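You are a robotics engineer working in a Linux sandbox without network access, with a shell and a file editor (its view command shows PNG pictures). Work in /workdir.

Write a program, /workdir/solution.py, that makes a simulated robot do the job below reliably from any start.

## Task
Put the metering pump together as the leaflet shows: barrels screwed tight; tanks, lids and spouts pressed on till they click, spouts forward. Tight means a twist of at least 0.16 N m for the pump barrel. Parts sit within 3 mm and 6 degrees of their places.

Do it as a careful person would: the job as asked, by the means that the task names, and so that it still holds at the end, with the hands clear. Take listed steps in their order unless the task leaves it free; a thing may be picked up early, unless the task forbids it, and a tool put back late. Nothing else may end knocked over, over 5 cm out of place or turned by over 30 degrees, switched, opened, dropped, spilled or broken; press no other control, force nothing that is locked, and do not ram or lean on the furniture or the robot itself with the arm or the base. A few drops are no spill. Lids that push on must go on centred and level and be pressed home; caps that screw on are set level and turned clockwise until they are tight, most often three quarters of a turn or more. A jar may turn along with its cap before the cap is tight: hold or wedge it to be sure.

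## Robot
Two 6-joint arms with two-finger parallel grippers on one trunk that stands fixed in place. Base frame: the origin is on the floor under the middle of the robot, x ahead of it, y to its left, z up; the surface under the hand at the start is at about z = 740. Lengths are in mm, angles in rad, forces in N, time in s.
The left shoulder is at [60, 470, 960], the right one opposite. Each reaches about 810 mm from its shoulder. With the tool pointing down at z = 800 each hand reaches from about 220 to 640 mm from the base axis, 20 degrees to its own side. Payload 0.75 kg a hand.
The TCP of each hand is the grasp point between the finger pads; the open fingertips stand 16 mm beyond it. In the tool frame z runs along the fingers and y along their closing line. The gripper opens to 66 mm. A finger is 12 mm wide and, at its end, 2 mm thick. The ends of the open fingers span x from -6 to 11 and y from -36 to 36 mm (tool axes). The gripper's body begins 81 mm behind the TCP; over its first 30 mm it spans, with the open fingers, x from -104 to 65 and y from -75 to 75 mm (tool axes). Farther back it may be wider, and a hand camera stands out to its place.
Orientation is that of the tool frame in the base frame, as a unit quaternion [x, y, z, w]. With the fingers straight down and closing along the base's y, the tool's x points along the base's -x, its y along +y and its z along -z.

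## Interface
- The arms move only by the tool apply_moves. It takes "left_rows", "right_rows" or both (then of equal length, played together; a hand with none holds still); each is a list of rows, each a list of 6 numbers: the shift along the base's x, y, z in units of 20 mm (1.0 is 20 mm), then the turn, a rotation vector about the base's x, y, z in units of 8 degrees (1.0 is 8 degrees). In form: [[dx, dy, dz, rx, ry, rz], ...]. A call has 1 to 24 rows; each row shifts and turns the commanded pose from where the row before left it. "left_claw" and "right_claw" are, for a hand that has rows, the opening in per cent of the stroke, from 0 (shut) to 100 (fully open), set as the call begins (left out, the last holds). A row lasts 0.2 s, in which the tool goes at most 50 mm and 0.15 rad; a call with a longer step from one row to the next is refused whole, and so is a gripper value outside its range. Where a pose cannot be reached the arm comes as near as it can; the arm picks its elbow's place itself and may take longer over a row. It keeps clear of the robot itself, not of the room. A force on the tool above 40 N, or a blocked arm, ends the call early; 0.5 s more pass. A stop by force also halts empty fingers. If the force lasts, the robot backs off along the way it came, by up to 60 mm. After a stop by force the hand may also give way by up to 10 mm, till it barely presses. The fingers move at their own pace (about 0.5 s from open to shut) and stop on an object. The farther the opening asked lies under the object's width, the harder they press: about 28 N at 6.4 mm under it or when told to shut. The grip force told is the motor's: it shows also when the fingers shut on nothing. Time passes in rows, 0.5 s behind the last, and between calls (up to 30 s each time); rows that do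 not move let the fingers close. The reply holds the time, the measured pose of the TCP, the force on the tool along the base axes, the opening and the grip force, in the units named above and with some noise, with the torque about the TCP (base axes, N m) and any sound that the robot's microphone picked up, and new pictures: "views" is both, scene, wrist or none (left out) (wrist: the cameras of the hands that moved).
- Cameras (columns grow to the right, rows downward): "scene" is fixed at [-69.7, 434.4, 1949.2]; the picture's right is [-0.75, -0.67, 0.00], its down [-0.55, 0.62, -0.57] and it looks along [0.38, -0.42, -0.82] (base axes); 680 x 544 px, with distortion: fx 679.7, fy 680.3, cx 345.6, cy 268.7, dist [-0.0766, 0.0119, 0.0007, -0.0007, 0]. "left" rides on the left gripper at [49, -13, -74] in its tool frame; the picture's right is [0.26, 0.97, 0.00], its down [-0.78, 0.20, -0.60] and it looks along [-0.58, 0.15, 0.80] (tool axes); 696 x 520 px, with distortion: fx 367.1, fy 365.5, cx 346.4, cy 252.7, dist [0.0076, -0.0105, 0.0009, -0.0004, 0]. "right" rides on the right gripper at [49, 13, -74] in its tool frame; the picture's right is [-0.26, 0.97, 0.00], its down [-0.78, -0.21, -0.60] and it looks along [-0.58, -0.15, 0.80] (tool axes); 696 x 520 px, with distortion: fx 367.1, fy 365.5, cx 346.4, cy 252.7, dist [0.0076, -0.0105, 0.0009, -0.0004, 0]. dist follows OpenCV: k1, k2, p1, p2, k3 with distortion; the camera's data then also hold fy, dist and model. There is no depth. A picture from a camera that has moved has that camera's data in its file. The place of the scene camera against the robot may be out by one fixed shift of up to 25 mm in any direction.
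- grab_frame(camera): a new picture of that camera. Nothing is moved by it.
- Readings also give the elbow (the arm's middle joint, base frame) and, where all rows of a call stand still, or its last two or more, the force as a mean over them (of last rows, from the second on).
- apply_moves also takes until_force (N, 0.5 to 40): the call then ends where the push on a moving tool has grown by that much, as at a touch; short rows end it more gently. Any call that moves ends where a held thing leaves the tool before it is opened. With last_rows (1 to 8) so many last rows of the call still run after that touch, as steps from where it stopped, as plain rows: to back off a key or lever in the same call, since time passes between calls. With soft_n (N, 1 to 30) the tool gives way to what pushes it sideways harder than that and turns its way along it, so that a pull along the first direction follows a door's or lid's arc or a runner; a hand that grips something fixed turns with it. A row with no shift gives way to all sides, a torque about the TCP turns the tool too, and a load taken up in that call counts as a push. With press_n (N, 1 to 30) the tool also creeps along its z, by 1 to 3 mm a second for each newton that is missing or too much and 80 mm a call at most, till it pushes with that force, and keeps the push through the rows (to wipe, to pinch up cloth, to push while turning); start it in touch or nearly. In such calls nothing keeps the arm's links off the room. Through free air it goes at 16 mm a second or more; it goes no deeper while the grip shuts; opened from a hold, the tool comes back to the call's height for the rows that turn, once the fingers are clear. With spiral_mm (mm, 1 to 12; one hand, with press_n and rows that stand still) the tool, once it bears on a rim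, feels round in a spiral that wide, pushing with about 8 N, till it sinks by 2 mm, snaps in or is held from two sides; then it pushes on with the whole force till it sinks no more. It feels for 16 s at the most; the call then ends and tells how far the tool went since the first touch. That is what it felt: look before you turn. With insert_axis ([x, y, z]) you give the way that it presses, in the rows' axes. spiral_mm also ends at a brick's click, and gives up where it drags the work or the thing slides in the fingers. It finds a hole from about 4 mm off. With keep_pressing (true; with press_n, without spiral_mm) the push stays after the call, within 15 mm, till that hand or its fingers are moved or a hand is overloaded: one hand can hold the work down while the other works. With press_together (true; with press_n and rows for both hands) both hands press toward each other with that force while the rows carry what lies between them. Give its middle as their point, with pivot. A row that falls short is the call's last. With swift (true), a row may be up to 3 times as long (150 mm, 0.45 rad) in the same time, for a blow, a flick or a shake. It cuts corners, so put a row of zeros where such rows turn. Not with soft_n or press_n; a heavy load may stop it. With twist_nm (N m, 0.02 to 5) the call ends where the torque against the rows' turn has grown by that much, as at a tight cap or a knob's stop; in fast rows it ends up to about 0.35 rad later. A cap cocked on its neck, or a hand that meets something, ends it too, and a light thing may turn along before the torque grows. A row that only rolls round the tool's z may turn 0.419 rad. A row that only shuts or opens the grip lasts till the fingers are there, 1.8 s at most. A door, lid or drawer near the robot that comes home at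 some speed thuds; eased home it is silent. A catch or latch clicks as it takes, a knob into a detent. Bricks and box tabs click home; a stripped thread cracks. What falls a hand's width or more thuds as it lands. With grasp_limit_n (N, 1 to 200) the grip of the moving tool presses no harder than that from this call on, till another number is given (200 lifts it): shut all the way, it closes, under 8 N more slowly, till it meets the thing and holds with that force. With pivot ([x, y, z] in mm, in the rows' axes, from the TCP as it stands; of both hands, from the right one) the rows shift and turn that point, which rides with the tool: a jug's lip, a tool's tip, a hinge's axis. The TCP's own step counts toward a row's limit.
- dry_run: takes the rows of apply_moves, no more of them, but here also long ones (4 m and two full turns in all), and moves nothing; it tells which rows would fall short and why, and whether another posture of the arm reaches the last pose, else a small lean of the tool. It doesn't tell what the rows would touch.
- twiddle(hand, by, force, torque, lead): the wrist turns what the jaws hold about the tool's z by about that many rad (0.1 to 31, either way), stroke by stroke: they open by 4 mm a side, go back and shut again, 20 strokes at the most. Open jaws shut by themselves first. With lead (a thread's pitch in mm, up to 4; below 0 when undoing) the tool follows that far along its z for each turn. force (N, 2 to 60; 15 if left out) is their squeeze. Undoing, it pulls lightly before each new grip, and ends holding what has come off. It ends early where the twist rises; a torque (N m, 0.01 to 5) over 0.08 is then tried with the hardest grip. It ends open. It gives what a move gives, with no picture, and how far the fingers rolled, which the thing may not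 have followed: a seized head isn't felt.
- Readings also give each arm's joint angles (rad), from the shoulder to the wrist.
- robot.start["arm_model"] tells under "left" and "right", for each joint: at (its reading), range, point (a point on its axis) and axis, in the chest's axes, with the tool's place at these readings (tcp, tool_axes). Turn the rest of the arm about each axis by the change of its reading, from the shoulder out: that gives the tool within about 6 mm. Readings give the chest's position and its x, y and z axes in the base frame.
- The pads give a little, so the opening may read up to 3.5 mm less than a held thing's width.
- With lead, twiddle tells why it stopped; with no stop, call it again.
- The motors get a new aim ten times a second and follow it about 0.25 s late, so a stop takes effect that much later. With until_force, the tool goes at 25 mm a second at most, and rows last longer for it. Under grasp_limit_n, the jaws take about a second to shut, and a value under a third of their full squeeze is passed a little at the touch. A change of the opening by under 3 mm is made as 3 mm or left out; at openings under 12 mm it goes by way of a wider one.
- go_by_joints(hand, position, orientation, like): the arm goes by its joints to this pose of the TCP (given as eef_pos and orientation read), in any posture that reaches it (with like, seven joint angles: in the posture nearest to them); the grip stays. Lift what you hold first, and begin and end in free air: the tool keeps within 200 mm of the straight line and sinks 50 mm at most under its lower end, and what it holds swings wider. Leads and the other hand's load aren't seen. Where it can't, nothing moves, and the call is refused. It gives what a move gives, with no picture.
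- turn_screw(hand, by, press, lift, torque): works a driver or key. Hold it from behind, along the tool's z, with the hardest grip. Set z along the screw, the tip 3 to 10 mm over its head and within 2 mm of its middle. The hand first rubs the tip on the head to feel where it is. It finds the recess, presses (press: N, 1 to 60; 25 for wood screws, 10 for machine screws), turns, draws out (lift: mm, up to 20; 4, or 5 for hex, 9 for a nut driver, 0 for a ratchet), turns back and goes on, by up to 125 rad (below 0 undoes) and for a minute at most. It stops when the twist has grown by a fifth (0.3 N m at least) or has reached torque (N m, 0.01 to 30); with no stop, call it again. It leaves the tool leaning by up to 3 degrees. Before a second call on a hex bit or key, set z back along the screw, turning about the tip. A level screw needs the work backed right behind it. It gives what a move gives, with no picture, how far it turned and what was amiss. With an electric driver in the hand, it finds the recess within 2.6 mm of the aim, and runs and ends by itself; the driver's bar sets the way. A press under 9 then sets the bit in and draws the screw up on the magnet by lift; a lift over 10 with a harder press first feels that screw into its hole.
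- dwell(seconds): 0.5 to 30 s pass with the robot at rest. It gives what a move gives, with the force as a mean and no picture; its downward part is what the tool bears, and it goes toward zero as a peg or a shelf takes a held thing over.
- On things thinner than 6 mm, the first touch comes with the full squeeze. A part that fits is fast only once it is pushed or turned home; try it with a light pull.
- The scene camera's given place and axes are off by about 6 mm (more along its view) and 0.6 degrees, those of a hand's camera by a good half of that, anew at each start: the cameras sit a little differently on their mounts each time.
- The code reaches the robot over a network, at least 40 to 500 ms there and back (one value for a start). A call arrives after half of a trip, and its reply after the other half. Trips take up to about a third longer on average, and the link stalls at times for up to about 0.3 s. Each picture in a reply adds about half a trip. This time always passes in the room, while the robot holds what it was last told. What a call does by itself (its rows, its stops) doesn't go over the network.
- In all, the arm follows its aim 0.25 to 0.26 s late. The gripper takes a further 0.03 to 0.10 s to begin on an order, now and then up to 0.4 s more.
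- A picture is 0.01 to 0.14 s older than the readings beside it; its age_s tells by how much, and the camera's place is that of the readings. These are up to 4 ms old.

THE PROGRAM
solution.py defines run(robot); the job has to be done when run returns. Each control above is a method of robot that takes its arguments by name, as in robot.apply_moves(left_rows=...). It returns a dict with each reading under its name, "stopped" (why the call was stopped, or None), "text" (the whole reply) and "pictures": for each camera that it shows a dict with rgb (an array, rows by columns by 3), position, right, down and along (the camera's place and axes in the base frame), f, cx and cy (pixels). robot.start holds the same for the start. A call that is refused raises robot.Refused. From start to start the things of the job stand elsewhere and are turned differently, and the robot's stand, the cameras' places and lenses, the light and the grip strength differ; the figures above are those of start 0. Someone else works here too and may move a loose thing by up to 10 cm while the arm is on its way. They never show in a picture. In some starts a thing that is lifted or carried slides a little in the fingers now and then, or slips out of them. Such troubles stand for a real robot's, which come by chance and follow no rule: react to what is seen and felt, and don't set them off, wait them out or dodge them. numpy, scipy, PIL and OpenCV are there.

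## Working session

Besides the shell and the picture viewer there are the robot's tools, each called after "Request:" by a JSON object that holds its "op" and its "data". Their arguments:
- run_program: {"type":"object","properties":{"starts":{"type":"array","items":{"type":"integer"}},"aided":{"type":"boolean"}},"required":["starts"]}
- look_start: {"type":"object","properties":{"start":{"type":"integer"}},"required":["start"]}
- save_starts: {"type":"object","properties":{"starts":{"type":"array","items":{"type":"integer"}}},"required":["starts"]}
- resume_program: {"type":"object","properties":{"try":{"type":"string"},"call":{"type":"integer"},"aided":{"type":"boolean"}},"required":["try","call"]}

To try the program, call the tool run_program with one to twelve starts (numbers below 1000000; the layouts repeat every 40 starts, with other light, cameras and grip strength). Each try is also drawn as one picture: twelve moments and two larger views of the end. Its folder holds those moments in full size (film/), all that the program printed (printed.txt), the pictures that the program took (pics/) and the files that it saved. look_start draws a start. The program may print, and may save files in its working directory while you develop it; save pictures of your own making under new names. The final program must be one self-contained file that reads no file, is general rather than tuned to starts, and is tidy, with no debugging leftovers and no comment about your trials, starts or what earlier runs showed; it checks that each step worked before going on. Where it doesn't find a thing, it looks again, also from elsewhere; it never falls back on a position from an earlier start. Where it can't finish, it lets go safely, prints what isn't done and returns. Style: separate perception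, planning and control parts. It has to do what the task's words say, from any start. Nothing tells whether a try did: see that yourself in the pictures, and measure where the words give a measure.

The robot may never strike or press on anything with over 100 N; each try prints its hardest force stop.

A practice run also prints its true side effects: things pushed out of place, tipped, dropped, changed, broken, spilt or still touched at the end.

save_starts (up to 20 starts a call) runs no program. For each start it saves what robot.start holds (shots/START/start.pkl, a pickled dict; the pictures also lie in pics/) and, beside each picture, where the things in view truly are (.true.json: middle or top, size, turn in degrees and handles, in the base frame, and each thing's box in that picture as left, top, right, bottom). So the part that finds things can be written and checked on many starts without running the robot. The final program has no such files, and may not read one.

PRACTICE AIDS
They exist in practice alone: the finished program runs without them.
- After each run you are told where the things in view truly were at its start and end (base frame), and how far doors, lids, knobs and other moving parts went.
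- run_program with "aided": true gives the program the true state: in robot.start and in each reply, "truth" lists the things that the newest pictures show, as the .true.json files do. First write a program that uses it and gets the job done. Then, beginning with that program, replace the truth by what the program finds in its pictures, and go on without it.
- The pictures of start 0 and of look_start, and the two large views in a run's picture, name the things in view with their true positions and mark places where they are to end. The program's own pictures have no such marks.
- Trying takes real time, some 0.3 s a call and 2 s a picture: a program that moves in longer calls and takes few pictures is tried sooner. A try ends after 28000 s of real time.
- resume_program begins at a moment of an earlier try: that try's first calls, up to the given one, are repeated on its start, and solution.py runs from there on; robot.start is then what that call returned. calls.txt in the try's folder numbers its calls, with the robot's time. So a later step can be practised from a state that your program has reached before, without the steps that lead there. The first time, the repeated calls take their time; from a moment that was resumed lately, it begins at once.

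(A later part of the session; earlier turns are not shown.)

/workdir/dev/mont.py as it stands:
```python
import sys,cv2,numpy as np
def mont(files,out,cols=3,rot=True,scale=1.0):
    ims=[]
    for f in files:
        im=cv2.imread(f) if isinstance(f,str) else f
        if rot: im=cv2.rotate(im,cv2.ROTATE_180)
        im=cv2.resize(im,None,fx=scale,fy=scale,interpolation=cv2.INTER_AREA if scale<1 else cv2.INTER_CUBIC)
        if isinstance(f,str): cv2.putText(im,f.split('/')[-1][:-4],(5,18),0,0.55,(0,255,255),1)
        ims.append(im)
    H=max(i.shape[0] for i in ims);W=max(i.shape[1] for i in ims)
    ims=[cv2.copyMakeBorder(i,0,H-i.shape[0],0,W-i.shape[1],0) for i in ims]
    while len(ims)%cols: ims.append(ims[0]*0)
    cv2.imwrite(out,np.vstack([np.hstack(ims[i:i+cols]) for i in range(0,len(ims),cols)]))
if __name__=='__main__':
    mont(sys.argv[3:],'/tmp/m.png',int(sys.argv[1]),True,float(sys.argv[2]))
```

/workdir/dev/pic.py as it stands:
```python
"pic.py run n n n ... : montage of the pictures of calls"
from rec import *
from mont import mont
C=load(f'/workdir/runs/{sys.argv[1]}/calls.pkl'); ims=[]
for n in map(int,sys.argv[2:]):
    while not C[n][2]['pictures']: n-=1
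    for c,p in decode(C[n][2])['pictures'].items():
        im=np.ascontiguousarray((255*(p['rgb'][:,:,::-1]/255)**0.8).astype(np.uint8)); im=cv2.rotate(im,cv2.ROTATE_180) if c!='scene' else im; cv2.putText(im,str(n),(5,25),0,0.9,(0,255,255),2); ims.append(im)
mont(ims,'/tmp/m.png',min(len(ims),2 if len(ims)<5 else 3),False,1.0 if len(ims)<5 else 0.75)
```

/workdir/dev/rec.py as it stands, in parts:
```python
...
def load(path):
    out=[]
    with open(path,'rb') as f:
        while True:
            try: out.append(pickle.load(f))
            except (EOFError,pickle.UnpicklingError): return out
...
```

View /tmp/m.png

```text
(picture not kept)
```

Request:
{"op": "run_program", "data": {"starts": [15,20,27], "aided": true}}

```text
start 15: the program ran to its end; ended at 482 s after 247 calls; force stops 0; side effects: none; picture: runs/012_start15/film.png
truly, at the start (base frame, mm): strainer middle [526.0, -303.0, 767.0], turned 102.0 degrees; piston middle [370.0, -250.0, 795.0], turned 90.0 degrees; strainer middle [626.0, -367.0, 767.0], turned 64.0 degrees; piston middle [370.0, -310.0, 795.0], turned 90.0 degrees; yoke middle [430.0, 336.0, 770.0], turned 104.0 degrees; resin tank middle [628.0, 132.0, 797.0], turned -3.0 degrees; tank lid middle [566.0, 313.0, 759.0], turned 36.0 degrees; pump barrel middle [472.0, 142.0, 779.0], turned -92.0 degrees; spout middle [366.0, 358.0, 785.0], turned 173.0 degrees; hardener tank middle [579.0, -431.0, 797.0], turned -157.0 degrees; tank lid middle [508.0, -210.0, 759.0], turned 25.0 degrees; pump barrel middle [493.0, -444.0, 779.0], turned -150.0 degrees; spout middle [563.0, 193.0, 785.0], turned 155.0 degrees; pump base middle [435.0, -50.0, 770.0], turned -90.0 degrees; green carrying board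 middle [470.0, -50.0, 751.0], turned -90.0 degrees
truly, at the end (base frame, mm): strainer middle [526.0, -303.0, 767.0], turned 102.0 degrees; piston middle [370.0, -250.0, 795.0], turned 90.0 degrees; strainer middle [626.0, -367.0, 767.0], turned 64.0 degrees; piston middle [370.0, -310.0, 795.0], turned 90.0 degrees; yoke middle [430.0, 336.0, 770.0], turned 104.0 degrees; resin tank middle [628.0, 132.0, 797.0], turned -3.0 degrees; tank lid middle [566.0, 313.0, 759.0], turned 36.0 degrees; pump barrel middle [417.0, -5.0, 809.0], turned -76.0 degrees; spout middle [366.0, 358.0, 785.0], turned 173.0 degrees; hardener tank middle [579.0, -431.0, 797.0], turned -157.0 degrees; tank lid middle [508.0, -210.0, 759.0], turned 25.0 degrees; pump barrel middle [417.0, -95.0, 809.0], turned -75.0 degrees; spout middle [563.0, 193.0, 785.0], turned 155.0 degrees; pump base middle [435.0, -50.0, 770.0], turned -90.0 degrees; green carrying board middle [470.0, -50.0, 751.0], turned -90.0 degrees; pump leaflet middle [825.0, -14.0, 873.0], turned -107.0 degrees

start 20: the program ran to its end; ended at 1121 s after 609 calls; force stops 2, the hardest at 40 N; side effects: none; picture: runs/012_start20/film.png
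truly, at the start (base frame, mm): strainer middle [600.0, -399.0, 767.0], turned -77.0 degrees; piston middle [420.0, -250.0, 795.0], turned 90.0 degrees; strainer middle [527.0, -419.0, 767.0], turned -85.0 degrees; piston middle [420.0, -310.0, 795.0], turned 90.0 degrees; yoke middle [513.0, 235.0, 770.0], turned 102.0 degrees; resin tank middle [624.0, 131.0, 797.0], turned -137.0 degrees; tank lid middle [670.0, 272.0, 759.0], turned -7.0 degrees; pump barrel middle [484.0, -194.0, 779.0], turned 0.0 degrees; spout middle [405.0, 325.0, 785.0], turned -155.0 degrees; hardener tank middle [620.0, -213.0, 797.0], turned -175.0 degrees; tank lid middle [539.0, -259.0, 759.0], turned 80.0 degrees; pump barrel middle [478.0, -413.0, 779.0], turned -115.0 degrees; spout middle [563.0, 346.0, 785.0], turned 135.0 degrees; pump base middle [485.0, -50.0, 770.0], turned -90.0 degrees; green carrying board middle [520.0, -50.0, 751.0], turned -90.0 degrees
truly, at the end (base frame, mm): piston middle [467.0, -96.0, 837.0], turned 136.0 degrees; yoke middle [469.0, -51.0, 882.0], turned 91.0 degrees; resin tank middle [537.0, -5.0, 829.0], turned -152.0 degrees; tank lid middle [537.0, -5.0, 879.0], turned -67.0 degrees; pump barrel middle [467.0, -5.0, 809.0], turned 90.0 degrees; spout middle [405.0, 325.0, 785.0], turned -155.0 degrees; hardener tank middle [537.0, -95.0, 829.0], turned -156.0 degrees; tank lid middle [533.0, -96.0, 884.0], turned 62.0 degrees; pump barrel middle [467.0, -95.0, 809.0], turned -55.0 degrees; spout middle [396.0, -29.0, 815.0], turned -91.0 degrees

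start 27: the program ran to its end; ended at 350 s after 137 calls; force stops 0; side effects: none; picture: runs/012_start27/film.png
truly, at the start (base frame, mm): strainer middle [558.0, -270.0, 767.0], turned -58.0 degrees; piston middle [370.0, -100.0, 795.0], turned 90.0 degrees; strainer middle [342.0, -52.0, 767.0], turned 104.0 degrees; piston middle [370.0, -160.0, 795.0], turned 90.0 degrees; yoke middle [538.0, 478.0, 770.0], turned 179.0 degrees; resin tank middle [627.0, 276.0, 797.0], turned 8.0 degrees; tank lid middle [490.0, 399.0, 759.0], turned -161.0 degrees; pump barrel middle [525.0, 283.0, 779.0], turned 158.0 degrees; spout middle [432.0, 480.0, 785.0], turned -134.0 degrees; hardener tank middle [619.0, -213.0, 797.0], turned -92.0 degrees; tank lid middle [595.0, -70.0, 759.0], turned 68.0 degrees; pump barrel middle [493.0, -122.0, 779.0], turned -22.0 degrees; spout middle [357.0, 394.0, 785.0], turned -30.0 degrees; pump base middle [435.0, 100.0, 770.0], turned -90.0 degrees; green carrying board middle [470.0, 100.0, 751.0], turned -90.0 degrees
truly, at the end (base frame, mm): strainer middle [558.0, -270.0, 767.0], turned -58.0 degrees; piston middle [370.0, -100.0, 795.0], turned 90.0 degrees; strainer middle [342.0, -52.0, 767.0], turned 104.0 degrees; piston middle [370.0, -160.0, 795.0], turned 90.0 degrees; yoke middle [538.0, 478.0, 770.0], turned 179.0 degrees; resin tank middle [627.0, 276.0, 797.0], turned 8.0 degrees; tank lid middle [490.0, 399.0, 759.0], turned -161.0 degrees; pump barrel middle [525.0, 283.0, 779.0], turned 158.0 degrees; spout middle [432.0, 480.0, 785.0], turned -134.0 degrees; hardener tank middle [619.0, -213.0, 797.0], turned -92.0 degrees; tank lid middle [595.0, -70.0, 759.0], turned 68.0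 degrees; pump barrel middle [482.0, -61.0, 779.0], turned -20.0 degrees; spout middle [357.0, 394.0, 785.0], turned -30.0 degrees; pump base middle [435.0, 100.0, 770.0], turned -90.0 degrees; green carrying board middle [470.0, 100.0, 751.0], turned -90.0 degrees; pump leaflet middle [815.0, 64.0, 873.0], turned -91.0 degrees
```

```bash
cd /workdir/runs && grep -v "settle\|regrip" 012_start27/log.txt | cut -c1-200 | sed -n '13,200p' | head -50; echo; tail -12 012_start15/log.txt | cut -c1-200
```

```text
[31] ===== red barrel -1
[31] right pitch 29.999999999999993 28.5
[34]   before grasp 0.01 2 [-1.79  0.71  0.01 -0.01 -0.01 -0.  ]
[39]   shut 0.0 28.5 22.9 [ 0.41  0.69 -0.52  0.06 -0.16  0.1 ]
[41]   hold 0.02 1 [ 0.22 -0.33  0.06  0.21  0.13 -0.27] 0.0
[44]   hold 0.01 1 [-4.25 -0.03  0.96  0.02 -3.34 -0.03] 0.0
[44]   base 0.86 362 [-0.22 -0.13 -0.35  0.2  -0.02 -0.1 ]
[49]     start at [ 0.55  2.59 14.55] [ 0.27  0.01 -0.17] F [-3.2 -2.4  1.5] T [-0.17  0.19  0.08] 0.0 []
[50]     h 10.0 at [-2.05 -1.15  5.98] [-0.34  0.02  0.4 ] F [2.8 2.9 4. ] T [-0.24  0.2   0.08] 0.0 []
[51]     h 7.5 at [-1.97 -0.91  5.48] [-0.26 -0.02  0.4 ] F [0.9 0.6 2.8] T [-0.24  0.17  0.13] 0.0 []
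[52]     h 5.0 at [-2.02 -1.15  2.46] [-0.35  0.03  0.38] F [-0.7 -0.3  3.2] T [-0.25  0.18  0.1 ] 0.0 []
[53]     h 2.5 at [-1.6  -0.4   0.29] [-0.24 -0.08  0.37] F [0.4 1.1 3.1] T [-0.24  0.16  0.13] 0.0 []
[54]     h 0.0 at [-1.57 -0.91 -1.74] [-0.23 -0.04  0.26] F [2.  1.6 3.5] T [-0.27  0.15  0.12] 0.0 []
[55]     h -2.5 at [-1.67 -0.76 -3.85] [-0.25 -0.05  0.3 ] F [1.5 1.7 2.8] T [-0.25  0.15  0.09] 0.0 []
[56]     h -5.0 at [-2.21 -1.21 -7.91] [-0.4   0.08  0.31] F [-0.6 -0.2  2.7] T [-0.27  0.18  0.11] 0.0 []
[57]     h -7.5 at [-1.78 -0.93 -9.36] [-0.31  0.03  0.25] F [ 0.2 -0.3  2.6] T [-0.26  0.19  0.07] 0.0 []
[58]     h -10.0 at [ -1.75  -0.93 -11.27] [-0.23 -0.09  0.36] F [1.3 1.7 3.6] T [-0.26  0.15  0.1 ] 0.0 []
[59]     h -12.5 at [ -1.98  -0.73 -14.46] [-0.21 -0.06  0.27] F [1.1 0.3 2.9] T [-0.25  0.13  0.1 ] 0.0 []
[60]     h -15.0 at [ -2.19  -0.92 -15.45] [-0.24 -0.04  0.43] F [-3.3 -3.5  5. ] T [-0.24  0.19  0.12] 0.0 []
[61]     push 5 at [ -1.92  -0.57 -15.43] [-0.09 -0.06  0.38] F [-3.15 -4.62  9.64] T [-0.2   0.08  0.06] 0.0 []
[62]     push 10 at [ -1.75  -0.44 -15.5 ] [-0.12  0.01  0.35] F [-10.26 -12.82  14.86] T [ 0.06 -0.19 -0.09] 0.0 []
[63]     eased at [ -1.84  -0.44 -15.49] [-0.07  0.17  0.28] F [-2.19 -3.15  8.72] T [ 0.04 -0.12 -0.04] 0.0 []
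[64]   truth (array([  47., -161.,   29.]), -20.0, 0, array([ 0., 58.]))
[64]   range 1 15
[65]     turn 88 at [  1.6   -0.18 -15.58] [  0.23   0.41 -87.74] F [ -7.  -14.    4.1] T [ 0.21 -0.05  0.07] 0.0 []
[67]   truth (array([  47., -161.,   29.]), -20.0, 0, array([ 0., 58.]))
[71]     turn 199 at [-0.53  0.76  2.92] [  0.3    0.37 -87.71] F [ -7.6 -15.6   0.6] T [0.22 0.01 0.1 ] 0.0 []
[73]   truth (array([  47., -161.,   29.]), -20.0, 0, array([ 0., 58.]))
[77]     turn 311 at [-1.17  1.17  4.45] [ -0.04   0.27 -87.52] F [ -8.2 -15.7   1.2] T [ 0.22 -0.01  0.13] 0.0 []
[79]   truth (array([  47., -161.,   29.]), -20.0, 0, array([ 0., 58.]))
[83]     turn 423 at [-0.62  0.43  3.93] [ -0.05   0.46 -87.66] F [ -7.2 -15.5   1.5] T [ 0.23 -0.05  0.12] 0.0 []
[85]   truth (array([  47., -161.,   29.]), -20.0, 0, array([ 0., 58.]))
[89]     turn 534 at [-1.24  1.25  2.57] [  0.01   0.51 -87.46] F [ -8.5 -15.9   1.5] T [ 0.18 -0.03  0.08] 0.0 []
[91]   truth (array([  47., -161.,   29.]), -20.0, 0, array([ 0., 58.]))
[95]     turn 646 at [-1.02  0.56  1.84] [ -0.1    0.47 -87.59] F [ -7.1 -15.8   1.7] T [0.19 0.01 0.08] 0.0 []
[97]   truth (array([  47., -161.,   29.]), -20.0, 0, array([ 0., 58.]))
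[105]     turn 757 at [-0.64  1.33  2.69] [  0.13   0.45 -87.44] F [ -7.1 -15.3   0.9] T [0.2  0.03 0.14] 0.0 []
[107]   truth (array([  47., -161.,   29.]), -20.0, 0, array([ 0., 58.]))
[112]     turn 869 at [0.03 0.13 0.1 ] [ -0.06   0.34 -87.91] F [ -8.  -15.8   0.7] T [ 0.19 -0.02  0.08] 0.0 []
[114]   truth (array([  47., -161.,   29.]), -20.0, 0, array([ 0., 58.]))
[118]     turn 981 at [-1.13  1.14  0.42] [  0.11   0.54 -87.76] F [ -7.5 -15.9   1.5] T [0.2  0.02 0.1 ] 0.0 []
[120]   truth (array([  47., -161.,   29.]), -20.0, 0, array([ 0., 58.]))
[124]     turn 1092 at [-0.88  1.4  -0.34] [  0.27   0.54 -87.62] F [ -6.3 -15.8   1.2] T [ 0.2  -0.01  0.12] 0.0 []
[126]   truth (array([  47., -161.,   29.]), -20.0, 0, array([ 0., 58.]))
[130]     turn 1204 at [-1.01  0.7  -0.44] [ -0.14   0.61 -87.25] F [ -7.4 -15.5   1. ] T [ 0.2  -0.02  0.03] 0.0 []
[132]   truth (array([  47., -161.,   29.]), -20.0, 0, array([ 0., 58.]))
[135] TROUBLE a place is out of the right arm's reach
[136] Traceback (most recent call last):
  File "solution.py", line 79, in run
    try: mount(robot,W,H,part,side)

g_control.Trouble: a place is out of the left arm's reach

During handling of the above exception, another exception occurred:

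Traceback (most recent call last):
  File "solution.py", line 81, in run
    trace('TROUBLE',e); H.arm.set_opening(66); H.arm.glide(shifted(H.arm.tool,Z*60)); H.part=None; part.mounted,part.side,part.pose=True,side,W.seat(part.kind,side)
                                               ~~~~~~~~~~~^^^^^^^^^^^^^^^^^^^^^^^^^^
  File "/workdir/src/g_control.py", line 105, in glide
    raise Trouble(f"a place is out of the {self.hand} arm's reach")
g_control.Trouble: a place is out of the left arm's reach
```

```bash
cd /workdir/runs && grep  "turn \|STOP\|truth\|=====" 012_start20/log.txt | cut -c1-210 | head -48
```

```text
[31] ===== red barrel -1
[58]   truth (array([-18., -45.,  64.]), -56.0, 0, array([35., 93.]))
[59]     turn 96 at [ 0.08 -1.31  4.52] [ -0.21  -0.27 -95.55] F [-4.3 -5.2  5.6] T [-0.03  0.14  0.07] 27.6 []
[61]   truth (array([-18., -45.,  63.]), -152.0, 0, array([34., 92.]))
[69]     turn 263 at [-0.7  -1.3   3.58] [ -0.73  -0.12 -95.57] F [-7.1 -8.1  3.9] T [-0.17 -0.03  0.05] 28.1 []
[71]   truth (array([-18., -45.,  62.]), 41.0, 0, array([33., 91.]))
[77]     turn 431 at [-0.55 -1.14  3.29] [ -0.66  -0.19 -95.54] F [-11.9 -12.1   1.6] T [ 0.19 -0.04  0.05] 27.4 []
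[79]   truth (array([-18., -45.,  62.]), -127.0, 0, array([33., 91.]))
[87]     turn 598 at [ 0.82 -1.13  0.76] [  0.15  -0.05 -95.47] F [-12.4 -13.2   2.9] T [ 0.3  -0.25  0.06] 27.9 []
[89]   truth (array([-18., -45.,  61.]), 66.0, 0, array([32., 90.]))
[97]     turn 766 at [-0.81 -0.84  0.89] [ -0.55   0.04 -95.38] F [-6.3 -4.6  3.5] T [0.04 0.3  0.02] 27.4 []
[99]   truth (array([-18., -45.,  60.]), -99.0, 0, array([31., 89.]))
[106]     turn 933 at [-0.75 -1.21 -0.14] [ -0.84  -0.09 -95.35] F [-3.  -4.5  5.8] T [-0.16  0.36  0.01] 27.9 []
[108]   truth (array([-18., -45.,  60.]), 93.0, 0, array([31., 89.]))
[113]   STOP the right arm was stopped (stopped in row 21 (right hand): the torque grew by the amount asked; the commanded pose is now the measured one)
[113]     turn 1085 at [-0.03 -1.93  1.41] [ -1.69  -0.17 -80.47] F [-0.6 -0.5  2.2] T [ 0.21 -0.22 -0.31] 27.4 []
[115]   truth (array([-18., -45.,  59.]), -51.0, 0, array([30., 88.]))
[121]   STOP the right arm was stopped (stopped in row 3 (right hand): the torque grew by the amount asked; the commanded pose is now the measured one)
[121]     turn 1092 at [ 0.03 -0.04  0.66] [ 0.1  -0.34 65.15] F [-1.4 -0.5  0.3] T [ 0.07 -0.18 -0.32] 27.6 []
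[123]   truth (array([-18., -45.,  59.]), -55.0, 0, array([30., 88.]))
[127]   STOP the right arm was stopped (stopped in row 3 (right hand): the torque grew by the amount asked; the commanded pose is now the measured one)
[127]     turn 1099 at [ 0.53 -1.03  2.61] [-0.26  0.07 64.82] F [1.1 1.  0.2] T [-0.2   0.12 -0.28] 27.4 []
[129]   truth (array([-18., -45.,  59.]), -55.0, 0, array([30., 88.]))
[133]   after 0.62 49 [ 0.03 -0.82  0.99] [-0.43 -0.32 -0.  ] truth (array([-18., -45.,  59.]), -55.0, 0, array([30., 88.]))
[133] ===== blue barrel 1
[161]   truth (array([-18.,  45.,  64.]), 90.0, 0, array([35., 93.]))
[162]     turn 88 at [-0.32  0.05  4.52] [ -0.09  -0.29 -87.61] F [-12.  -16.    1.2] T [0.33 0.14 0.09] 31.4 []
[164]   truth (array([-18.,  45.,  63.]), 2.0, 0, array([34., 92.]))
[168]     turn 207 at [-1.63  0.83  4.42] [ -0.3    0.32 -87.69] F [-14.3 -18.7   2.4] T [0.32 0.12 0.13] 31.4 []
[170]   truth (array([-18.,  45.,  63.]), -118.0, 0, array([34., 92.]))
[176]     turn 327 at [-1.99  0.46  3.58] [ -0.77   0.51 -87.75] F [-14.8 -19.3   2.2] T [0.28 0.17 0.12] 31.4 []
[178]   truth (array([-18.,  45.,  62.]), 122.0, 0, array([33., 91.]))
[182]     turn 447 at [-1.24  0.55  1.59] [ -0.31   0.45 -87.83] F [-11.  -16.2   0.3] T [0.41 0.07 0.11] 31.4 []
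[184]   truth (array([-18.,  45.,  62.]), 2.0, 0, array([33., 91.]))
[188]     turn 567 at [-1.66  0.42  1.39] [ -0.04   0.25 -87.81] F [-10.2 -15.1  -0.1] T [0.41 0.05 0.11] 31.4 []
[190]   truth (array([-18.,  45.,  61.]), -118.0, 0, array([32., 90.]))
[194]     turn 686 at [-2.32  0.41 -1.71] [ -0.19   0.25 -87.47] F [-12.3 -16.8  -1.4] T [0.07 0.18 0.08] 31.4 []
[196]   truth (array([-18.,  45.,  61.]), 122.0, 0, array([32., 90.]))
[200]     turn 806 at [-1.42  0.52  1.01] [  0.04   0.3  -87.91] F [-10.6 -14.9  -0.3] T [0.37 0.1  0.07] 31.4 []
[202]   truth (array([-18.,  45.,  60.]), 2.0, 0, array([31., 89.]))
[206]     turn 925 at [-0.7   0.41  1.1 ] [  0.42   0.08 -87.19] F [ -9.6 -13.1   0.1] T [0.11 0.17 0.09] 31.4 []
[208]   truth (array([-18.,  45.,  60.]), -118.0, 0, array([31., 89.]))
[212]     turn 1045 at [-1.43  0.52  0.12] [  0.08   0.1  -87.94] F [-10.9 -15.1   0.6] T [ 0.24 -0.19  0.1 ] 31.4 []
[214]   truth (array([-18.,  45.,  59.]), 122.0, 0, array([30., 88.]))
[218]     turn 1165 at [ 0.31  0.16 -0.12] [  0.31  -0.06 -87.43] F [-11.5 -17.3   0.1] T [ 0.39 -0.08  0.3 ] 31.5 []
[220]   truth (array([-18.,  45.,  59.]), 90.0, 0, array([30., 88.]))
[224]     turn 1284 at [-1.13  0.4  -0.37] [  0.11   0.26 -87.22] F [-11.6 -15.    0.1] T [ 0.16 -0.07  0.14] 31.5 []
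[226]   truth (array([-18.,  45.,  59.]), 90.0, 0, array([30., 88.]))
```

```bash
cd /workdir/runs && sed -n '/===== strainer -1/,$p' 012_start20/log.txt | grep -v "settle" | sed 's/ T \[[^]]*\]//; s/  */ /g' | cut -c1-170 | awk '/=====/{n++} n<=6' 
```

```text
[235] ===== strainer -1
[235] right pitch 19.999999999999993 12
[238] before grasp 0.68 61 [-1.55 -1.06 0. 0.05 -0.13 -0. ]
[246] shut 10.6 12 32.4 [-2.53 1.69 -1.54 0.36 0.53 -0.43]
[248] hold 0.87 51 [-0.46 -0.01 -0.66 -0.31 -1.29 0.21] 10.6
[251] hold 0.73 37 [-0.14 0.07 -0.02 -0.11 -0.43 0.08] 10.6
[251] base 0.75 221 [-0.69 -0.3 -0.33 -0.18 -0.16 0.04]
[256] start at [-0.39 0.47 16.91] [0.2 0.26 0.04] F [-2.2 -0.2 -3.7] 10.6 []
[257] h 13.5 at [ 1.82 -0.15 14.08] [ 0.44 -0.14 -0.32] F [0.9 1.6 4.4] 10.6 []
[258] h 11.0 at [ 1.85 0.07 13.79] [ 0.46 -0.18 -0.3 ] F [1.1 1. 8. ] 10.6 []
[259] h 8.5 at [ 2.05 0.59 13.54] [ 0.57 -0.28 -0.3 ] F [-0.1 0.1 9.1] 10.6 []
[260] push 5 at [ 1.86 0.6 13.43] [ 0.54 -0.27 -0.25] F [-5.03 -2.63 8.78] 10.6 []
[261] push 10 at [-0.77 -0.86 3.16] [ 0.01 0.57 -0.27] F [-0.28 1.13 5.42] 10.6 []
[262] eased at [-0.63 -0.69 3.16] [ 0.18 0.69 -0.17] F [-6.95 -3.9 5.51] 10.6 []
[263] truth (array([ 52., -45., 47.]), -59.0, 1, array([30., 64.]))
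[267] after 0.74 51 [-0.61 -0.69 3. ] [0.11 0.11 0. ] truth (array([ 52., -45., 47.]), -59.0, 0, array([30., 64.]))
[267] ===== strainer 1
[267] right pitch 40.00000000000001 12
[270] before grasp 0.48 34 [-0.85 -1.8 -0.02 0.02 -0.19 -0. ]
[278] shut 10.4 12 33.3 [ 0.72 -0.57 -0.29 -0.12 0.21 -0.26]
[280] hold 0.56 20 [-0.51 -0.16 -0.13 -0.19 -0.51 -0.38] 10.4
[285] hold 0.61 18 [-0.76 0.17 -0.3 -0.15 -1.32 -0.29] 10.4
[285] base 0.65 169 [-1.01 0.21 -0.48 -0.16 -0.04 -0.22]
[290] start at [-0.11 1.28 16.47] [-0.1 -0.22 0.14] F [-10.9 -14.7 0.8] 10.4 []
[291] h 13.5 at [ 0.23 0.54 14.49] [-0.24 -0.14 0.06] F [ -8.4 -11.2 0.9] 10.4 []
[292] h 11.0 at [ 0.7 0.34 14.48] [-0.12 -0.14 -0. ] F [-4. -5.1 3. ] 10.4 []
[293] push 5 at [ 0.85 0.53 13.19] [ 0.14 -0.12 -0.24] F [-2.71 -1.24 5.5 ] 10.4 []
[294] push 10 at [ 0.91 0.67 12.9 ] [ 0.11 -0.18 -0.06] F [-1.52 1.87 11.02] 10.4 []
[295] eased at [ 0.87 0.93 12.89] [ 0.16 0.04 -0.23] F [-12.89 -15.33 4.98] 10.4 []
[296] truth (array([53., 46., 57.]), 154.0, 1, array([40., 74.]))
[300] after 0.22 13 [-1.34 -0.66 12.21] [ 1.17 -0.81 0.01] truth (array([52., 45., 47.]), 153.0, 0, array([30., 64.]))
[300] ===== hardener tank -1
[300] right pitch 19.999999999999993 44
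[304] before grasp 0.77 174 [-0.14 -0.58 -0.14 0.12 -0.19 -0. ]
[308] shut 42.2 44 33.6 [ 1.64 2.58 0.02 0.32 -0.43 0.15]
[310] hold 0.29 53 [-0.27 -0.23 0.43 0.15 1.29 -0.13] 42.2
[313] hold 0.18 30 [ 2.48 1.36 -0.56 -0.77 1.87 0.72] 42.2
[313] base 0.89 145 [ 1.13 -0.56 0.6 0.07 -0.02 0.15]
[321] start at [ 4.27 1.61 24.53] [ 1.17 -1.96 -0.05] F [ 1. -1.4 25.8] 42.2 []
[322] h 11.2 at [ 3.97 1.33 24.58] [ 1.05 -1.75 -0.06] F [-8.6 -9.6 28. ] 42.2 []
[323] push 5 at [ 1.13 -0.93 24.5 ] [ 0.4 -0.86 0.06] F [-5.07 -6.16 25.76] 42.2 []
[324] push 10 at [ 0.91 -1.19 24.61] [ 0.24 -0.76 0.07] F [-3.76 -5.16 29.58] 42.2 []
[325] push 15 at [ 0.91 -1.12 24.58] [ 0.14 -0.67 0.18] F [-8.57 -9.25 32.38] 42.2 []
[326] push 20 at [ 0.9 -1.2 24.55] [ 0.04 -0.62 0.3 ] F [-8.5 -8.99 35.45] 42.2 []
[327] TROUBLE the right arm was stopped (stopped in row 3 (right hand): the force on the tool passed its limit at 40 N (the readings are from after the stop); the command
[329] ===== resin tank 1
[329] left pitch 29.999999999999993 56
[334] before grasp 0.71 143 [ 2.11 -2.04 -0.05 -0.15 -0.13 0. ]
[338] shut 54.3 56 32.7 [ 1.69 0.11 0.87 0.02 -0.18 -0.3 ]
[340] hold 0.72 123 [-0.64 -1. 0.33 0.04 0.69 0.07] 54.3
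[343] hold 0.61 103 [ 0.02 -0.01 0.1 0.03 0.06 -0.04] 54.3
[343] base 0.96 56 [-0.58 -0.23 -0.09 0.04 -0. 0.01]
[352] start at [-1.45 -0.53 12.86] [ 0.18 0.27 -0.1 ] F [-13.3 13.1 -0.6] 54.3 []
[353] h 11.2 at [-1.14 -1.09 11.57] [-0. 0.18 -0.07] F [ 2.4 -3. 2.1] 54.3 []
[354] h 8.7 at [-0.75 -1.77 10.82] [-0.16 0.04 -0.08] F [ 3.3 -2.7 3.8] 54.3 []
[355] h 6.2 at [-0.22 -0.81 8.19] [-0.17 -0.02 -0.14] F [ 5. -3.1 2.9] 54.3 []
[356] h 3.7 at [-0.1 -0.78 5.33] [-0.16 -0.01 -0.13] F [ 3.3 -3.3 2.7] 54.3 []
[357] h 1.2 at [ 0.01 -0.67 2.86] [-0.18 0. -0.09] F [ 4.4 -3.5 3. ] 54.3 []
[358] h -1.3 at [ 0.17 -0.57 1.24] [-0.2 -0.03 -0.08] F [ 3.6 -3.2 4.2] 54.3 []
[359] h -3.8 at [ 0.74 -0.85 1.18] [-0.29 -0.14 -0.08] F [ 2.2 -1. 7.6] 54.3 []
[360] push 5 at [ 1.01 -1.1 1.11] [-0.32 -0.33 -0.13] F [0.19 0.52 8.88] 54.3 []
[361] push 10 at [ 0.91 -1.04 1.09] [-0.27 -0.35 -0.17] F [-0.96 2.02 10.1 ] 54.3 []
[362] push 15 at [ 1.04 -1.12 0.99] [-0.32 -0.36 -0.13] F [ 5.63 -4.6 15.84] 54.3 []
[363] push 20 at [ 1.32 -1.13 0.91] [-0.33 -0.47 -0.12] F [ 0.98 -0.53 18.62] 54.3 []
[364] push 25 at [ 1.39 -1.12 0.94] [-0.28 -0.54 -0.1 ] F [-4.54 5.33 19.78] 54.3 []
[365] push 30 at [ 1.79 -0.79 0.24] [-0.28 -0.5 -0.02] F [-3.99 4.82 23.47] 54.3 []
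[366] eased at [ 1.69 -1.19 0.07] [-0.32 -0.54 0.17] F [ 2.62 -0.9 9.68] 54.3 []
[367] truth (array([52., 45., 78.]), -151.0, 0, array([ 30., 125.]))
[371] after 0.59 108 [ 0.4 -0.2 0.05] [-0.09 0.15 -0. ] truth (array([52., 45., 78.]), -151.0, 0, array([ 30., 125.]))
[371] ===== red lid -1
[371] right pitch 19.999999999999993 45.6
[376] before grasp 0.95 82 [-0.6 -0.44 -0.05 -0.19 0.24 -0. ]
[381] shut 44.5 45.6 33.2 [-1.24 0.41 0.01 0.08 0.1 0.19]
[383] hold 0.97 60 [ 0.09 -0.31 0.35 0.08 0.18 -0.07] 44.5
[386] hold 0.89 55 [ 0.02 -0.02 0.08 0.06 0.05 -0.05] 44.5
[386] base 0.88 56 [ 0.66 0.06 -0. 0.07 -0. 0.12]
[386] support 0.26 26 [ 0.99 0.09 0.09 -0.32 0.7 -0. ]
[391] start at [ 1.79 0.58 14.49] [ 0.38 -0.72 -0.04] F [-8.8 -6.5 10.3] 44.5 []
[392] h 7.5 at [ 1.62 1.68 13.9 ] [ 0.71 -0.71 0.09] F [ 3.2 2.9 22. ] 44.5 []
[393] push 5 at [ 0.46 1.25 13.86] [ 0.6 -0.45 0.14] F [-2.43 -1.05 21.74] 44.5 []
[394] push 10 at [-0.95 0.34 13.45] [ 0.31 0.02 -0.06] F [-11.07 -7.89 20.26] 44.5 []
[395] push 15 at [-1.59 2.22 12.01] [0.63 0.15 0.11] F [-3.91 -1.28 25.26] 44.5 []
[396] push 20 at [-3.84 4.63 10.45] [0.72 0.32 0.11] F [-5.56 -1.23 28.53] 44.3 []
[397] push 25 at [-5.51 6.39 9.13] [0.64 0.35 0.26] F [-8.69 -3.07 31.73] 44.5 []
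[398] push 30 at [-5.6 6.31 8.25] [0.62 0.41 0.19] F [-11.01 -5.09 33.8 ] 44.5 []
[399] eased at [-5.5 7.27 8.01] [0.92 0.21 0.23] F [ 1.05 2.34 19.54] 44.5 []
[400] truth (array([ 47., -37., 136.]), 51.0, 11, array([121., 151.]))
[404] after 0.05 4 [-5.01 7.47 8.17] [0.01 0.29 0. ] truth (array([ 48., -46., 134.]), 63.0, 25, array([112., 156.]))
[404] ===== blue lid 1
[404] left pitch 29.999999999999993 57.6
[410] before grasp 1.0 87 [ 3.3 -2.36 -0.5 -0.17 0.43 0. ]
[414] shut 56.4 57.6 32.8 [ 1.12 -0.17 0.07 -0.12 -0.1 0.2 ]
[416] hold 0.96 64 [-1.13 -1.11 0.54 0.47 -0.69 -0.62] 56.4
[419] hold 0.82 56 [ 0.17 -0.14 -0.14 -0.18 0.1 0.24] 56.4
[419] base 0.95 41 [-0.53 -0.02 0.07 -0.01 0. -0.04]
[419] support 0.46 42 [ 0. 0.19 0.16 0.22 -0.09 0. ]
[424] start at [ 1.53 -0.88 12.75] [ 0.12 -0.48 -0.11] F [ 1.5 -1.7 -5.4] 56.4 []
[425] h 7.5 at [ 0.57 -1.9 12.05] [-0.35 -0.42 -0.12] F [ 15. -13.8 0.1] 56.4 []
[426] push 5 at [-1.48 0.16 9.12] [ 0.15 0.14 -0.08] F [ 10.71 -10.02 -1.68] 56.4 []
[427] push 10 at [-1.32 0.8 8.83] [ 0.34 0.09 -0.05] F [-0.99 1.21 -1.34] 56.4 []
[428] push 15 at [-1.21 0.53 8.43] [ 0.23 0.02 -0.06] F [ 8.21 -7.38 2.57] 56.4 []
[429] push 20 at [-2.19 0.9 5.87] [ 0.3 0.28 -0.03] F [-1.54 1.26 2.59] 56.4 []
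[430] push 25 at [-1. 0.26 4.4 ] [-0.01 -0.06 -0.03] F [ 9.17 -8.02 8.41] 56.4 []
[431] push 30 at [-0.87 0.37 4.13] [ 0.06 -0.12 0.02] F [ 0.97 -0.04 8.26] 56.4 []
[432] eased at [-1.34 0.15 2.92] [ 0.25 -0.22 -0.02] F [ 6.17 -5.13 -4.17] 56.4 []
[433] truth (array([ 50., 45., 131.]), -67.0, 1, array([121., 142.]))
[437] after 1.0 86 [-0.47 -0.02 1.21] [ 0.23 0.88 -0. ] truth (array([ 52., 45., 129.]), -67.0, 0, array([119., 138.]))
```

```bash
cd /workdir/runs && sed -n '/===== red piston -1/,$p' 012_start20/log.txt | grep -v "settle" | sed 's/ T \[[^]]*\]//; s/  */ /g' | cut -c1-170 | awk '!/ h [0-9]/ || (NR%3==0)' | head -120
```

```text
[437] ===== red piston -1
[437] right pitch 10.000000000000012 12
[442] before grasp 0.53 63 [-2.15 0.53 0.05 0.17 0.33 0. ]
[446] shut 10.4 12 33.4 [-0.25 -0.54 -0.8 0.25 -0.01 0.01]
[448] hold 0.5 74 [-2.35 -0.27 1.71 0.01 -1.2 -0.06] 10.4
[452] hold 0.36 44 [-0.04 0.02 0.38 -0.08 0.18 0.03] 10.4
[452] base 0.82 221 [ 0.47 0.9 0.13 0.14 0.09 -0.06]
[452] support 0.78 40 [-0.1 -0.43 0.26 0.19 0.03 0. ]
[457] start at [-0.05 -0.55 48.69] [ 0.12 -0.22 -0.12] F [13.6 10.8 -0.4] 10.4 []
[460] h 41.5 at [ 0.69 0.16 42.19] [-0. -0.2 0.02] F [1.9 2. 4.9] 10.4 []
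[463] h 34.0 at [ 0.72 0.24 33.48] [-0.04 -0.2 0.03] F [4.5 3.9 2.5] 10.4 []
[466] h 26.5 at [ 0.61 0.09 27.15] [-0.09 -0.15 0.03] F [-0.2 -0.8 3.5] 10.4 []
[469] h 19.0 at [ 0.29 0.01 19.23] [-0.15 -0.06 -0. ] F [2.4 2.2 2.6] 10.4 []
[472] h 11.5 at [ 0.34 -0.03 12.03] [-0.14 -0.08 -0.01] F [2.1 1.8 3.5] 10.4 []
[475] h 4.0 at [0.17 0.12 4.29] [-0.11 -0.1 0. ] F [1.2 2. 3.9] 10.4 []
[477] h -1.0 at [ 0.4 0. -0.34] [-0.13 -0.13 0. ] F [1.5 1.8 2.4] 10.4 []
[478] h -3.5 at [ 0.54 -0.05 -3.1 ] [-0.13 -0.2 0.02] F [2.5 2.1 7.1] 10.4 []
[479] h -6.0 at [ 0.74 0.05 -3.09] [-0.11 -0.22 0.01] F [0. 0.4 8.6] 10.4 []
[480] h -8.5 at [ 1.86 1.39 -3.41] [ 0.18 -0.49 0.01] F [ 4.5 3.9 11.1] 10.4 []
[481] push 5 at [ 1.82 1.45 -3.4 ] [ 0.23 -0.45 0.05] F [-0.43 -0.46 9.91] 10.4 []
[482] push 10 at [ 1.94 1.43 -3.41] [ 0.25 -0.5 0.06] F [ 5.1 4.63 15.08] 10.4 []
[483] push 15 at [ 1.47 1.07 -3.34] [ 0.16 -0.39 0.05] F [-4.07 -2.98 14.65] 10.4 []
[484] eased at [ 1.23 1.08 -3.49] [ 0.15 -0.27 0.03] F [-4.83 -4.42 6.68] 10.4 []
[485] truth (array([-18., -45., 86.]), 135.0, 1, array([ 41., 132.]))
[489] after 0.47 17 [ 0.79 0.73 -3.29] [ 0.15 -0.16 -0. ] truth (array([-18., -45., 86.]), 135.0, 0, array([ 41., 132.]))
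[489] ===== blue piston 1
[489] right pitch 19.999999999999993 12
[492] before grasp 0.64 97 [-0.78 0.39 -0.07 -0.14 -0.42 0. ]
[497] shut 10.6 12 32.7 [-0.49 -0.9 -0.74 -0.09 -0.01 -0. ]
[499] hold 0.54 101 [-0.86 0.31 0.99 -0.43 -0.41 0.32] 10.6
[503] hold 0.3 43 [ 0.01 -0.02 0.42 -0.01 0.14 0.01] 10.6
[503] base 0.95 111 [ 0.45 0.13 -0.14 -0.04 -0.02 -0.09]
[503] support 0.53 27 [-0.12 -0.22 0.29 0.19 -0.12 0. ]
[508] start at [ 1.81 0.53 51.02] [ 0.1 -0.18 0.04] F [-11.2 -13.8 -1.9] 10.6 []
[509] h 46.5 at [ 0.19 -0.73 44.16] [-0.12 -0.06 0.05] F [6.9 7.6 8. ] 10.6 []
[512] h 39.0 at [ 2.42 2.49 43.45] [ 0.61 -0.71 0.12] F [ 9.6 9.8 11.7] 10.6 []
[513] push 5 at [ 2.43 2.48 43.54] [ 0.6 -0.73 0.15] F [2.48 1.87 9.02] 10.6 []
[514] push 10 at [ 2.34 2.39 43.53] [ 0.58 -0.71 0.15] F [ 5.1 5.23 13.04] 10.6 []
[515] push 15 at [ 2.09 1.97 43.66] [ 0.5 -0.68 0.16] F [-3.15 -3.93 12.52] 10.6 []
[516] eased at [ 1.99 2.14 43.53] [ 0.52 -0.65 0.16] F [-0.46 -0.79 7.53] 10.6 []
[517] truth (array([-18., 45., 133.]), 149.0, 4, array([ 87., 179.]))
[521] after 0.17 26 [-0.38 1.45 42.1 ] [ 0.42 -1.25 -0. ] truth (array([ -4., 68., 120.]), 150.0, 42, array([ 80., 159.]))
[521] ===== yoke 0
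[521] left pitch 40.00000000000001 34
[526] before grasp 0.76 140 [ 1.25 1.52 0.34 0.26 0.21 -0.78]
[531] shut 32.7 34 33.1 [ 0.56 -0.08 0.09 0.12 -0.04 0.44]
[533] hold 0.76 141 [-0.11 -1.83 0.23 1.11 -0.01 -1.59] 32.7
[536] hold 0.77 145 [-0.02 -0.09 0.07 0.13 -0.03 0.15] 32.7
[536] base 0.0 0 [0. 0. 0. 0. 0. 0.]
[536] support 0.0 0 [0. 0. 0. 0. 0. 0.]
[536] support 0.0 0 [0. 0. 0. 0. 0. 0.]
[541] start at [-1.45 0.94 17.75] [ 0.25 0.37 -0.27] F [ 16.1 -15.5 -0.4] 32.7 []
[543] h 14.0 at [ 1.47 1.06 14.11] [ 0.08 -0.29 0.05] F [ 4.8 -3.6 2.9] 32.7 []
[546] h 6.5 at [1.32 1.2 6.14] [ 0.09 -0.3 0.12] F [ 3.1 -3.1 3. ] 32.7 []
[549] h -1.0 at [ 1.21 1.08 -0.19] [-0.01 -0.38 0.04] F [ 3.1 -3.2 3.9] 32.7 []
[550] h -3.5 at [ 0.82 1.37 -2.11] [ 0.01 -0.33 0.01] F [ 3.8 -3.5 2.8] 32.7 []
[551] h -6.0 at [ 1.27 0.88 -4.94] [ 0.01 -0.36 0.01] F [ 1.1 -1.7 2. ] 32.7 []
[552] h -8.5 at [ 1.41 0.28 -5.54] [-0.3 -0.31 0.15] F [ 2.3 -1.3 3.7] 32.7 []
[553] h -11.0 at [ 1.16 -0.25 -6.44] [-0.46 -0.35 0.02] F [ 3.9 -3.2 4.5] 32.7 []
[554] push 5 at [ 0.58 1.05 -11.14] [-0.1 -0.09 -0. ] F [0.02 0. 3.36] 32.7 []
[555] push 10 at [ 0.51 4.42 -23.84] [0.95 0.46 0.1 ] F [ 3.66 -1.59 4.09] 32.7 []
[556] push 15 at [ 2.16 3.38 -26.31] [0.09 0.07 0.14] F [ 1.3 2.71 17.65] 32.7 []
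[557] push 20 at [ 2.9 2.87 -26.55] [-0.13 -0.2 0.4 ] F [ 0.52 3.46 21.35] 32.7 []
[558] eased at [ 3.27 2.4 -26.3 ] [-0.61 0.09 0.68] F [ 7.94 -5.53 10.39] 32.7 []
[559] truth (array([-14., -2., 132.]), 91.0, 27, array([ 87., 177.]))
[563] after 0.64 80 [ 3.88 3.1 -25.82] [-0.65 -1.54 0.51] truth (array([-14., -2., 132.]), 91.0, 27, array([ 87., 177.]))
[563] ===== spout -1
[563] left pitch 40.00000000000001 20
[567] before grasp 0.68 77 [ 3.65 0.17 0.06 -0.12 0.01 -0.24]
[569] TROUBLE the left arm was stopped (stopped in row 3 (left hand): the force on the tool passed its limit at 40 N (the readings are from after the stop); the commanded
[571] ===== spout 1
[571] left pitch 29.999999999999993 6
[575] before grasp 0.51 48 [ 5.12 -2.02 -0.04 -0.02 -0.12 0.83]
[579] shut 4.6 6 33.2 [-0.5 0.22 0.09 0.17 -0.24 -0.02]
[581] hold 0.23 6 [ 0.28 -0.02 -0.25 0.15 0.1 0.18] 4.6
[586] hold 0.38 8 [-0.09 -0.02 -0.11 0.3 -0.02 -0.2 ] 4.6
[586] base 0.82 138 [-0.87 0.95 -0.36 -0.37 0.03 -0.11]
[588] start at [ 0.08 -0.49 13.02] [-0.15 -0. -0.13] F [ 7.3 -15.5 -2.8] 4.6 []
[589] h 10.5 at [-0.5 -0.13 10.42] [-0.21 0.13 -0.32] F [ 2.2 -5.6 3.7] 4.6 []
[592] h 3.0 at [-0.64 0.62 4.96] [-0.17 0.17 -0.31] F [-0.5 1. 2.5] 4.6 []
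[594] h -2.0 at [ 0.36 -0.1 2.29] [-0.27 -0.03 -0.46] F [-0.8 -1.2 5.9] 4.6 []
[595] push 5 at [0.37 0.21 2.14] [-0.3 -0.01 -0.18] F [-3.37 5.37 6.34] 4.6 []
[596] push 10 at [0.49 0.16 1.97] [-0.25 -0.07 -0.25] F [-3.58 5.93 10.36] 4.6 []
[597] push 15 at [ 0.69 -0.05 1.78] [-0.3 -0.24 -0.16] F [ 0.19 -1.33 15.03] 4.6 []
[598] push 20 at [ 0.44 -0.59 0.89] [-0.37 -0.23 -0.15] F [-0.55 1.57 16.6 ] 4.6 []
[599] push 25 at [ 0.69 -0.83 0.91] [-0.41 -0.31 -0.2 ] F [ 1.06 -2.03 21.14] 4.6 []
[600] push 30 at [ 0.74 -1.17 0.72] [-0.51 -0.32 -0.26] F [ 1.9 -3.73 23.05] 4.6 []
[601] eased at [ 0.61 -1.34 0.62] [-0.42 -0.41 -0.39] F [-1.48 1.16 7.03] 4.6 []
[602] truth (array([-89., 21., 65.]), -91.0, 0, array([ 30., 100.]))
[606] after 0.65 50 [ 0.05 -0.24 0.54] [-0.32 0.39 -1.17] truth (array([-89., 21., 65.]), -91.0, 0, array([ 30., 100.]))
```

```bash
cd /workdir/dev && python pic.py 012_start20 251 285 310 313 419 448 503 536 586; python - <<'EOF'
from rec import *
C=load('/workdir/runs/012_start20/calls.pkl')
import collections
keys=collections.Counter(k for n,kw,d in C for k in d); print(keys)
print(C[365][2]['text'])
seen=collections.Counter()
for i,(n,kw,d) in enumerate(C[1:],1):
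    for l in d['text'].splitlines():
        h=l.split(':')[0]
        if not h.startswith(('left_','right_','t','chest')) and not h.startswith('stopped'): 
            seen[h[:40]]+=1
            if seen[h[:40]]<8 and 'pic' not in l: print(i,l[:200])
EOF
```

```text
Counter({'stopped': 610, 'text': 610, 'truth': 610, 'pictures': 610, 't': 608, 'left_eef_pos': 608, 'left_orientation': 608, 'left_wrist_force': 608, 'left_wrist_torque': 608, 'left_gripper_width': 608, 'left_finger_force': 608, 'left_joint angles': 608, 'left_elbow': 608, 'right_eef_pos': 608, 'right_orientation': 608, 'right_wrist_force': 608, 'right_wrist_torque': 608, 'right_gripper_width': 608, 'right_finger_force': 608, 'right_joint angles': 608, 'right_elbow': 608, 'chest position': 608, 'chest axes': 608, "right joints allow a turn about the tool's z of": 430, 'stops so far': 282, 'left_mean force': 268, 'right_mean force': 268, "left joints allow a turn about the tool's z of": 177, 'stopped in row 3 (right hand)': 3, 'heard': 3, 'taken': 2, 'arm_model': 1, 'stopped in row 21 (right hand)': 1, 'stopped in row 3 (left hand)': 1})
t: 715.6
left_eef_pos: [540.5, 5.6, 839.3]
left_orientation: [0.327, 0.91, -0.116, 0.228]
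left_wrist_force: [-10.5, 10.6, 21.8]
left_mean force: [-3.99, 4.82, 23.47]
left_wrist_torque: [-0.4, -0.42, -0.09]
left_gripper_width: 54.3
left_finger_force: 32.7
left_joint angles: [0.759, 0.949, 0.0, 0.869, 0.04, 0.808, 0.047]
left_elbow: [262.0, 278.0, 1086.0]
right_eef_pos: [372.3, -567.3, 1091.6]
right_orientation: [0.15, 0.989, -0.004, 0.0]
right_wrist_force: [1.5, -1.0, 0.2]
right_mean force: [2.02, -0.73, -0.26]
right_wrist_torque: [0.0, 0.0, 0.0]
right_gripper_width: 65.9
right_finger_force: 0.0
right_joint angles: [-0.298, -0.105, 0.0, 1.585, -0.007, 1.66, 0.003]
right_elbow: [86.9, -477.9, 1265.0]
left joints allow a turn about the tool's z of: [2.967, -2.967]
chest position: [-0.1, -0.1, 960.0]
chest axes: [[1.0, 0.0, 0.0003], [0.0, 1.0, 0.0], [-0.0003, 0.0, 1.0]]
heard: snap
stops so far: 1, the hardest at 40 N
1 left joints allow a turn about the tool's z of: [3.142, -2.793]
2 left joints allow a turn about the tool's z of: [2.967, -2.967]
3 right joints allow a turn about the tool's z of: [2.967, -2.967]
5 left joints allow a turn about the tool's z of: [2.967, -2.967]
6 left joints allow a turn about the tool's z of: [2.967, -2.967]
7 left joints allow a turn about the tool's z of: [2.967, -2.967]
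8 left joints allow a turn about the tool's z of: [1.92, -4.014]
9 left joints allow a turn about the tool's z of: [1.92, -4.014]
20 right joints allow a turn about the tool's z of: [2.967, -2.967]
21 right joints allow a turn about the tool's z of: [2.967, -2.967]
22 right joints allow a turn about the tool's z of: [1.745, -4.189]
23 right joints allow a turn about the tool's z of: [1.745, -4.189]
24 right joints allow a turn about the tool's z of: [4.189, -1.745]
25 right joints allow a turn about the tool's z of: [4.189, -1.745]
327 stops so far: 1, the hardest at 40 N
328 stops so far: 1, the hardest at 40 N
329 stops so far: 1, the hardest at 40 N
330 stops so far: 1, the hardest at 40 N
331 stops so far: 1, the hardest at 40 N
332 stops so far: 1, the hardest at 40 N
333 stops so far: 1, the hardest at 40 N
365 heard: snap
432 heard: pop, snap
598 heard: snap
```

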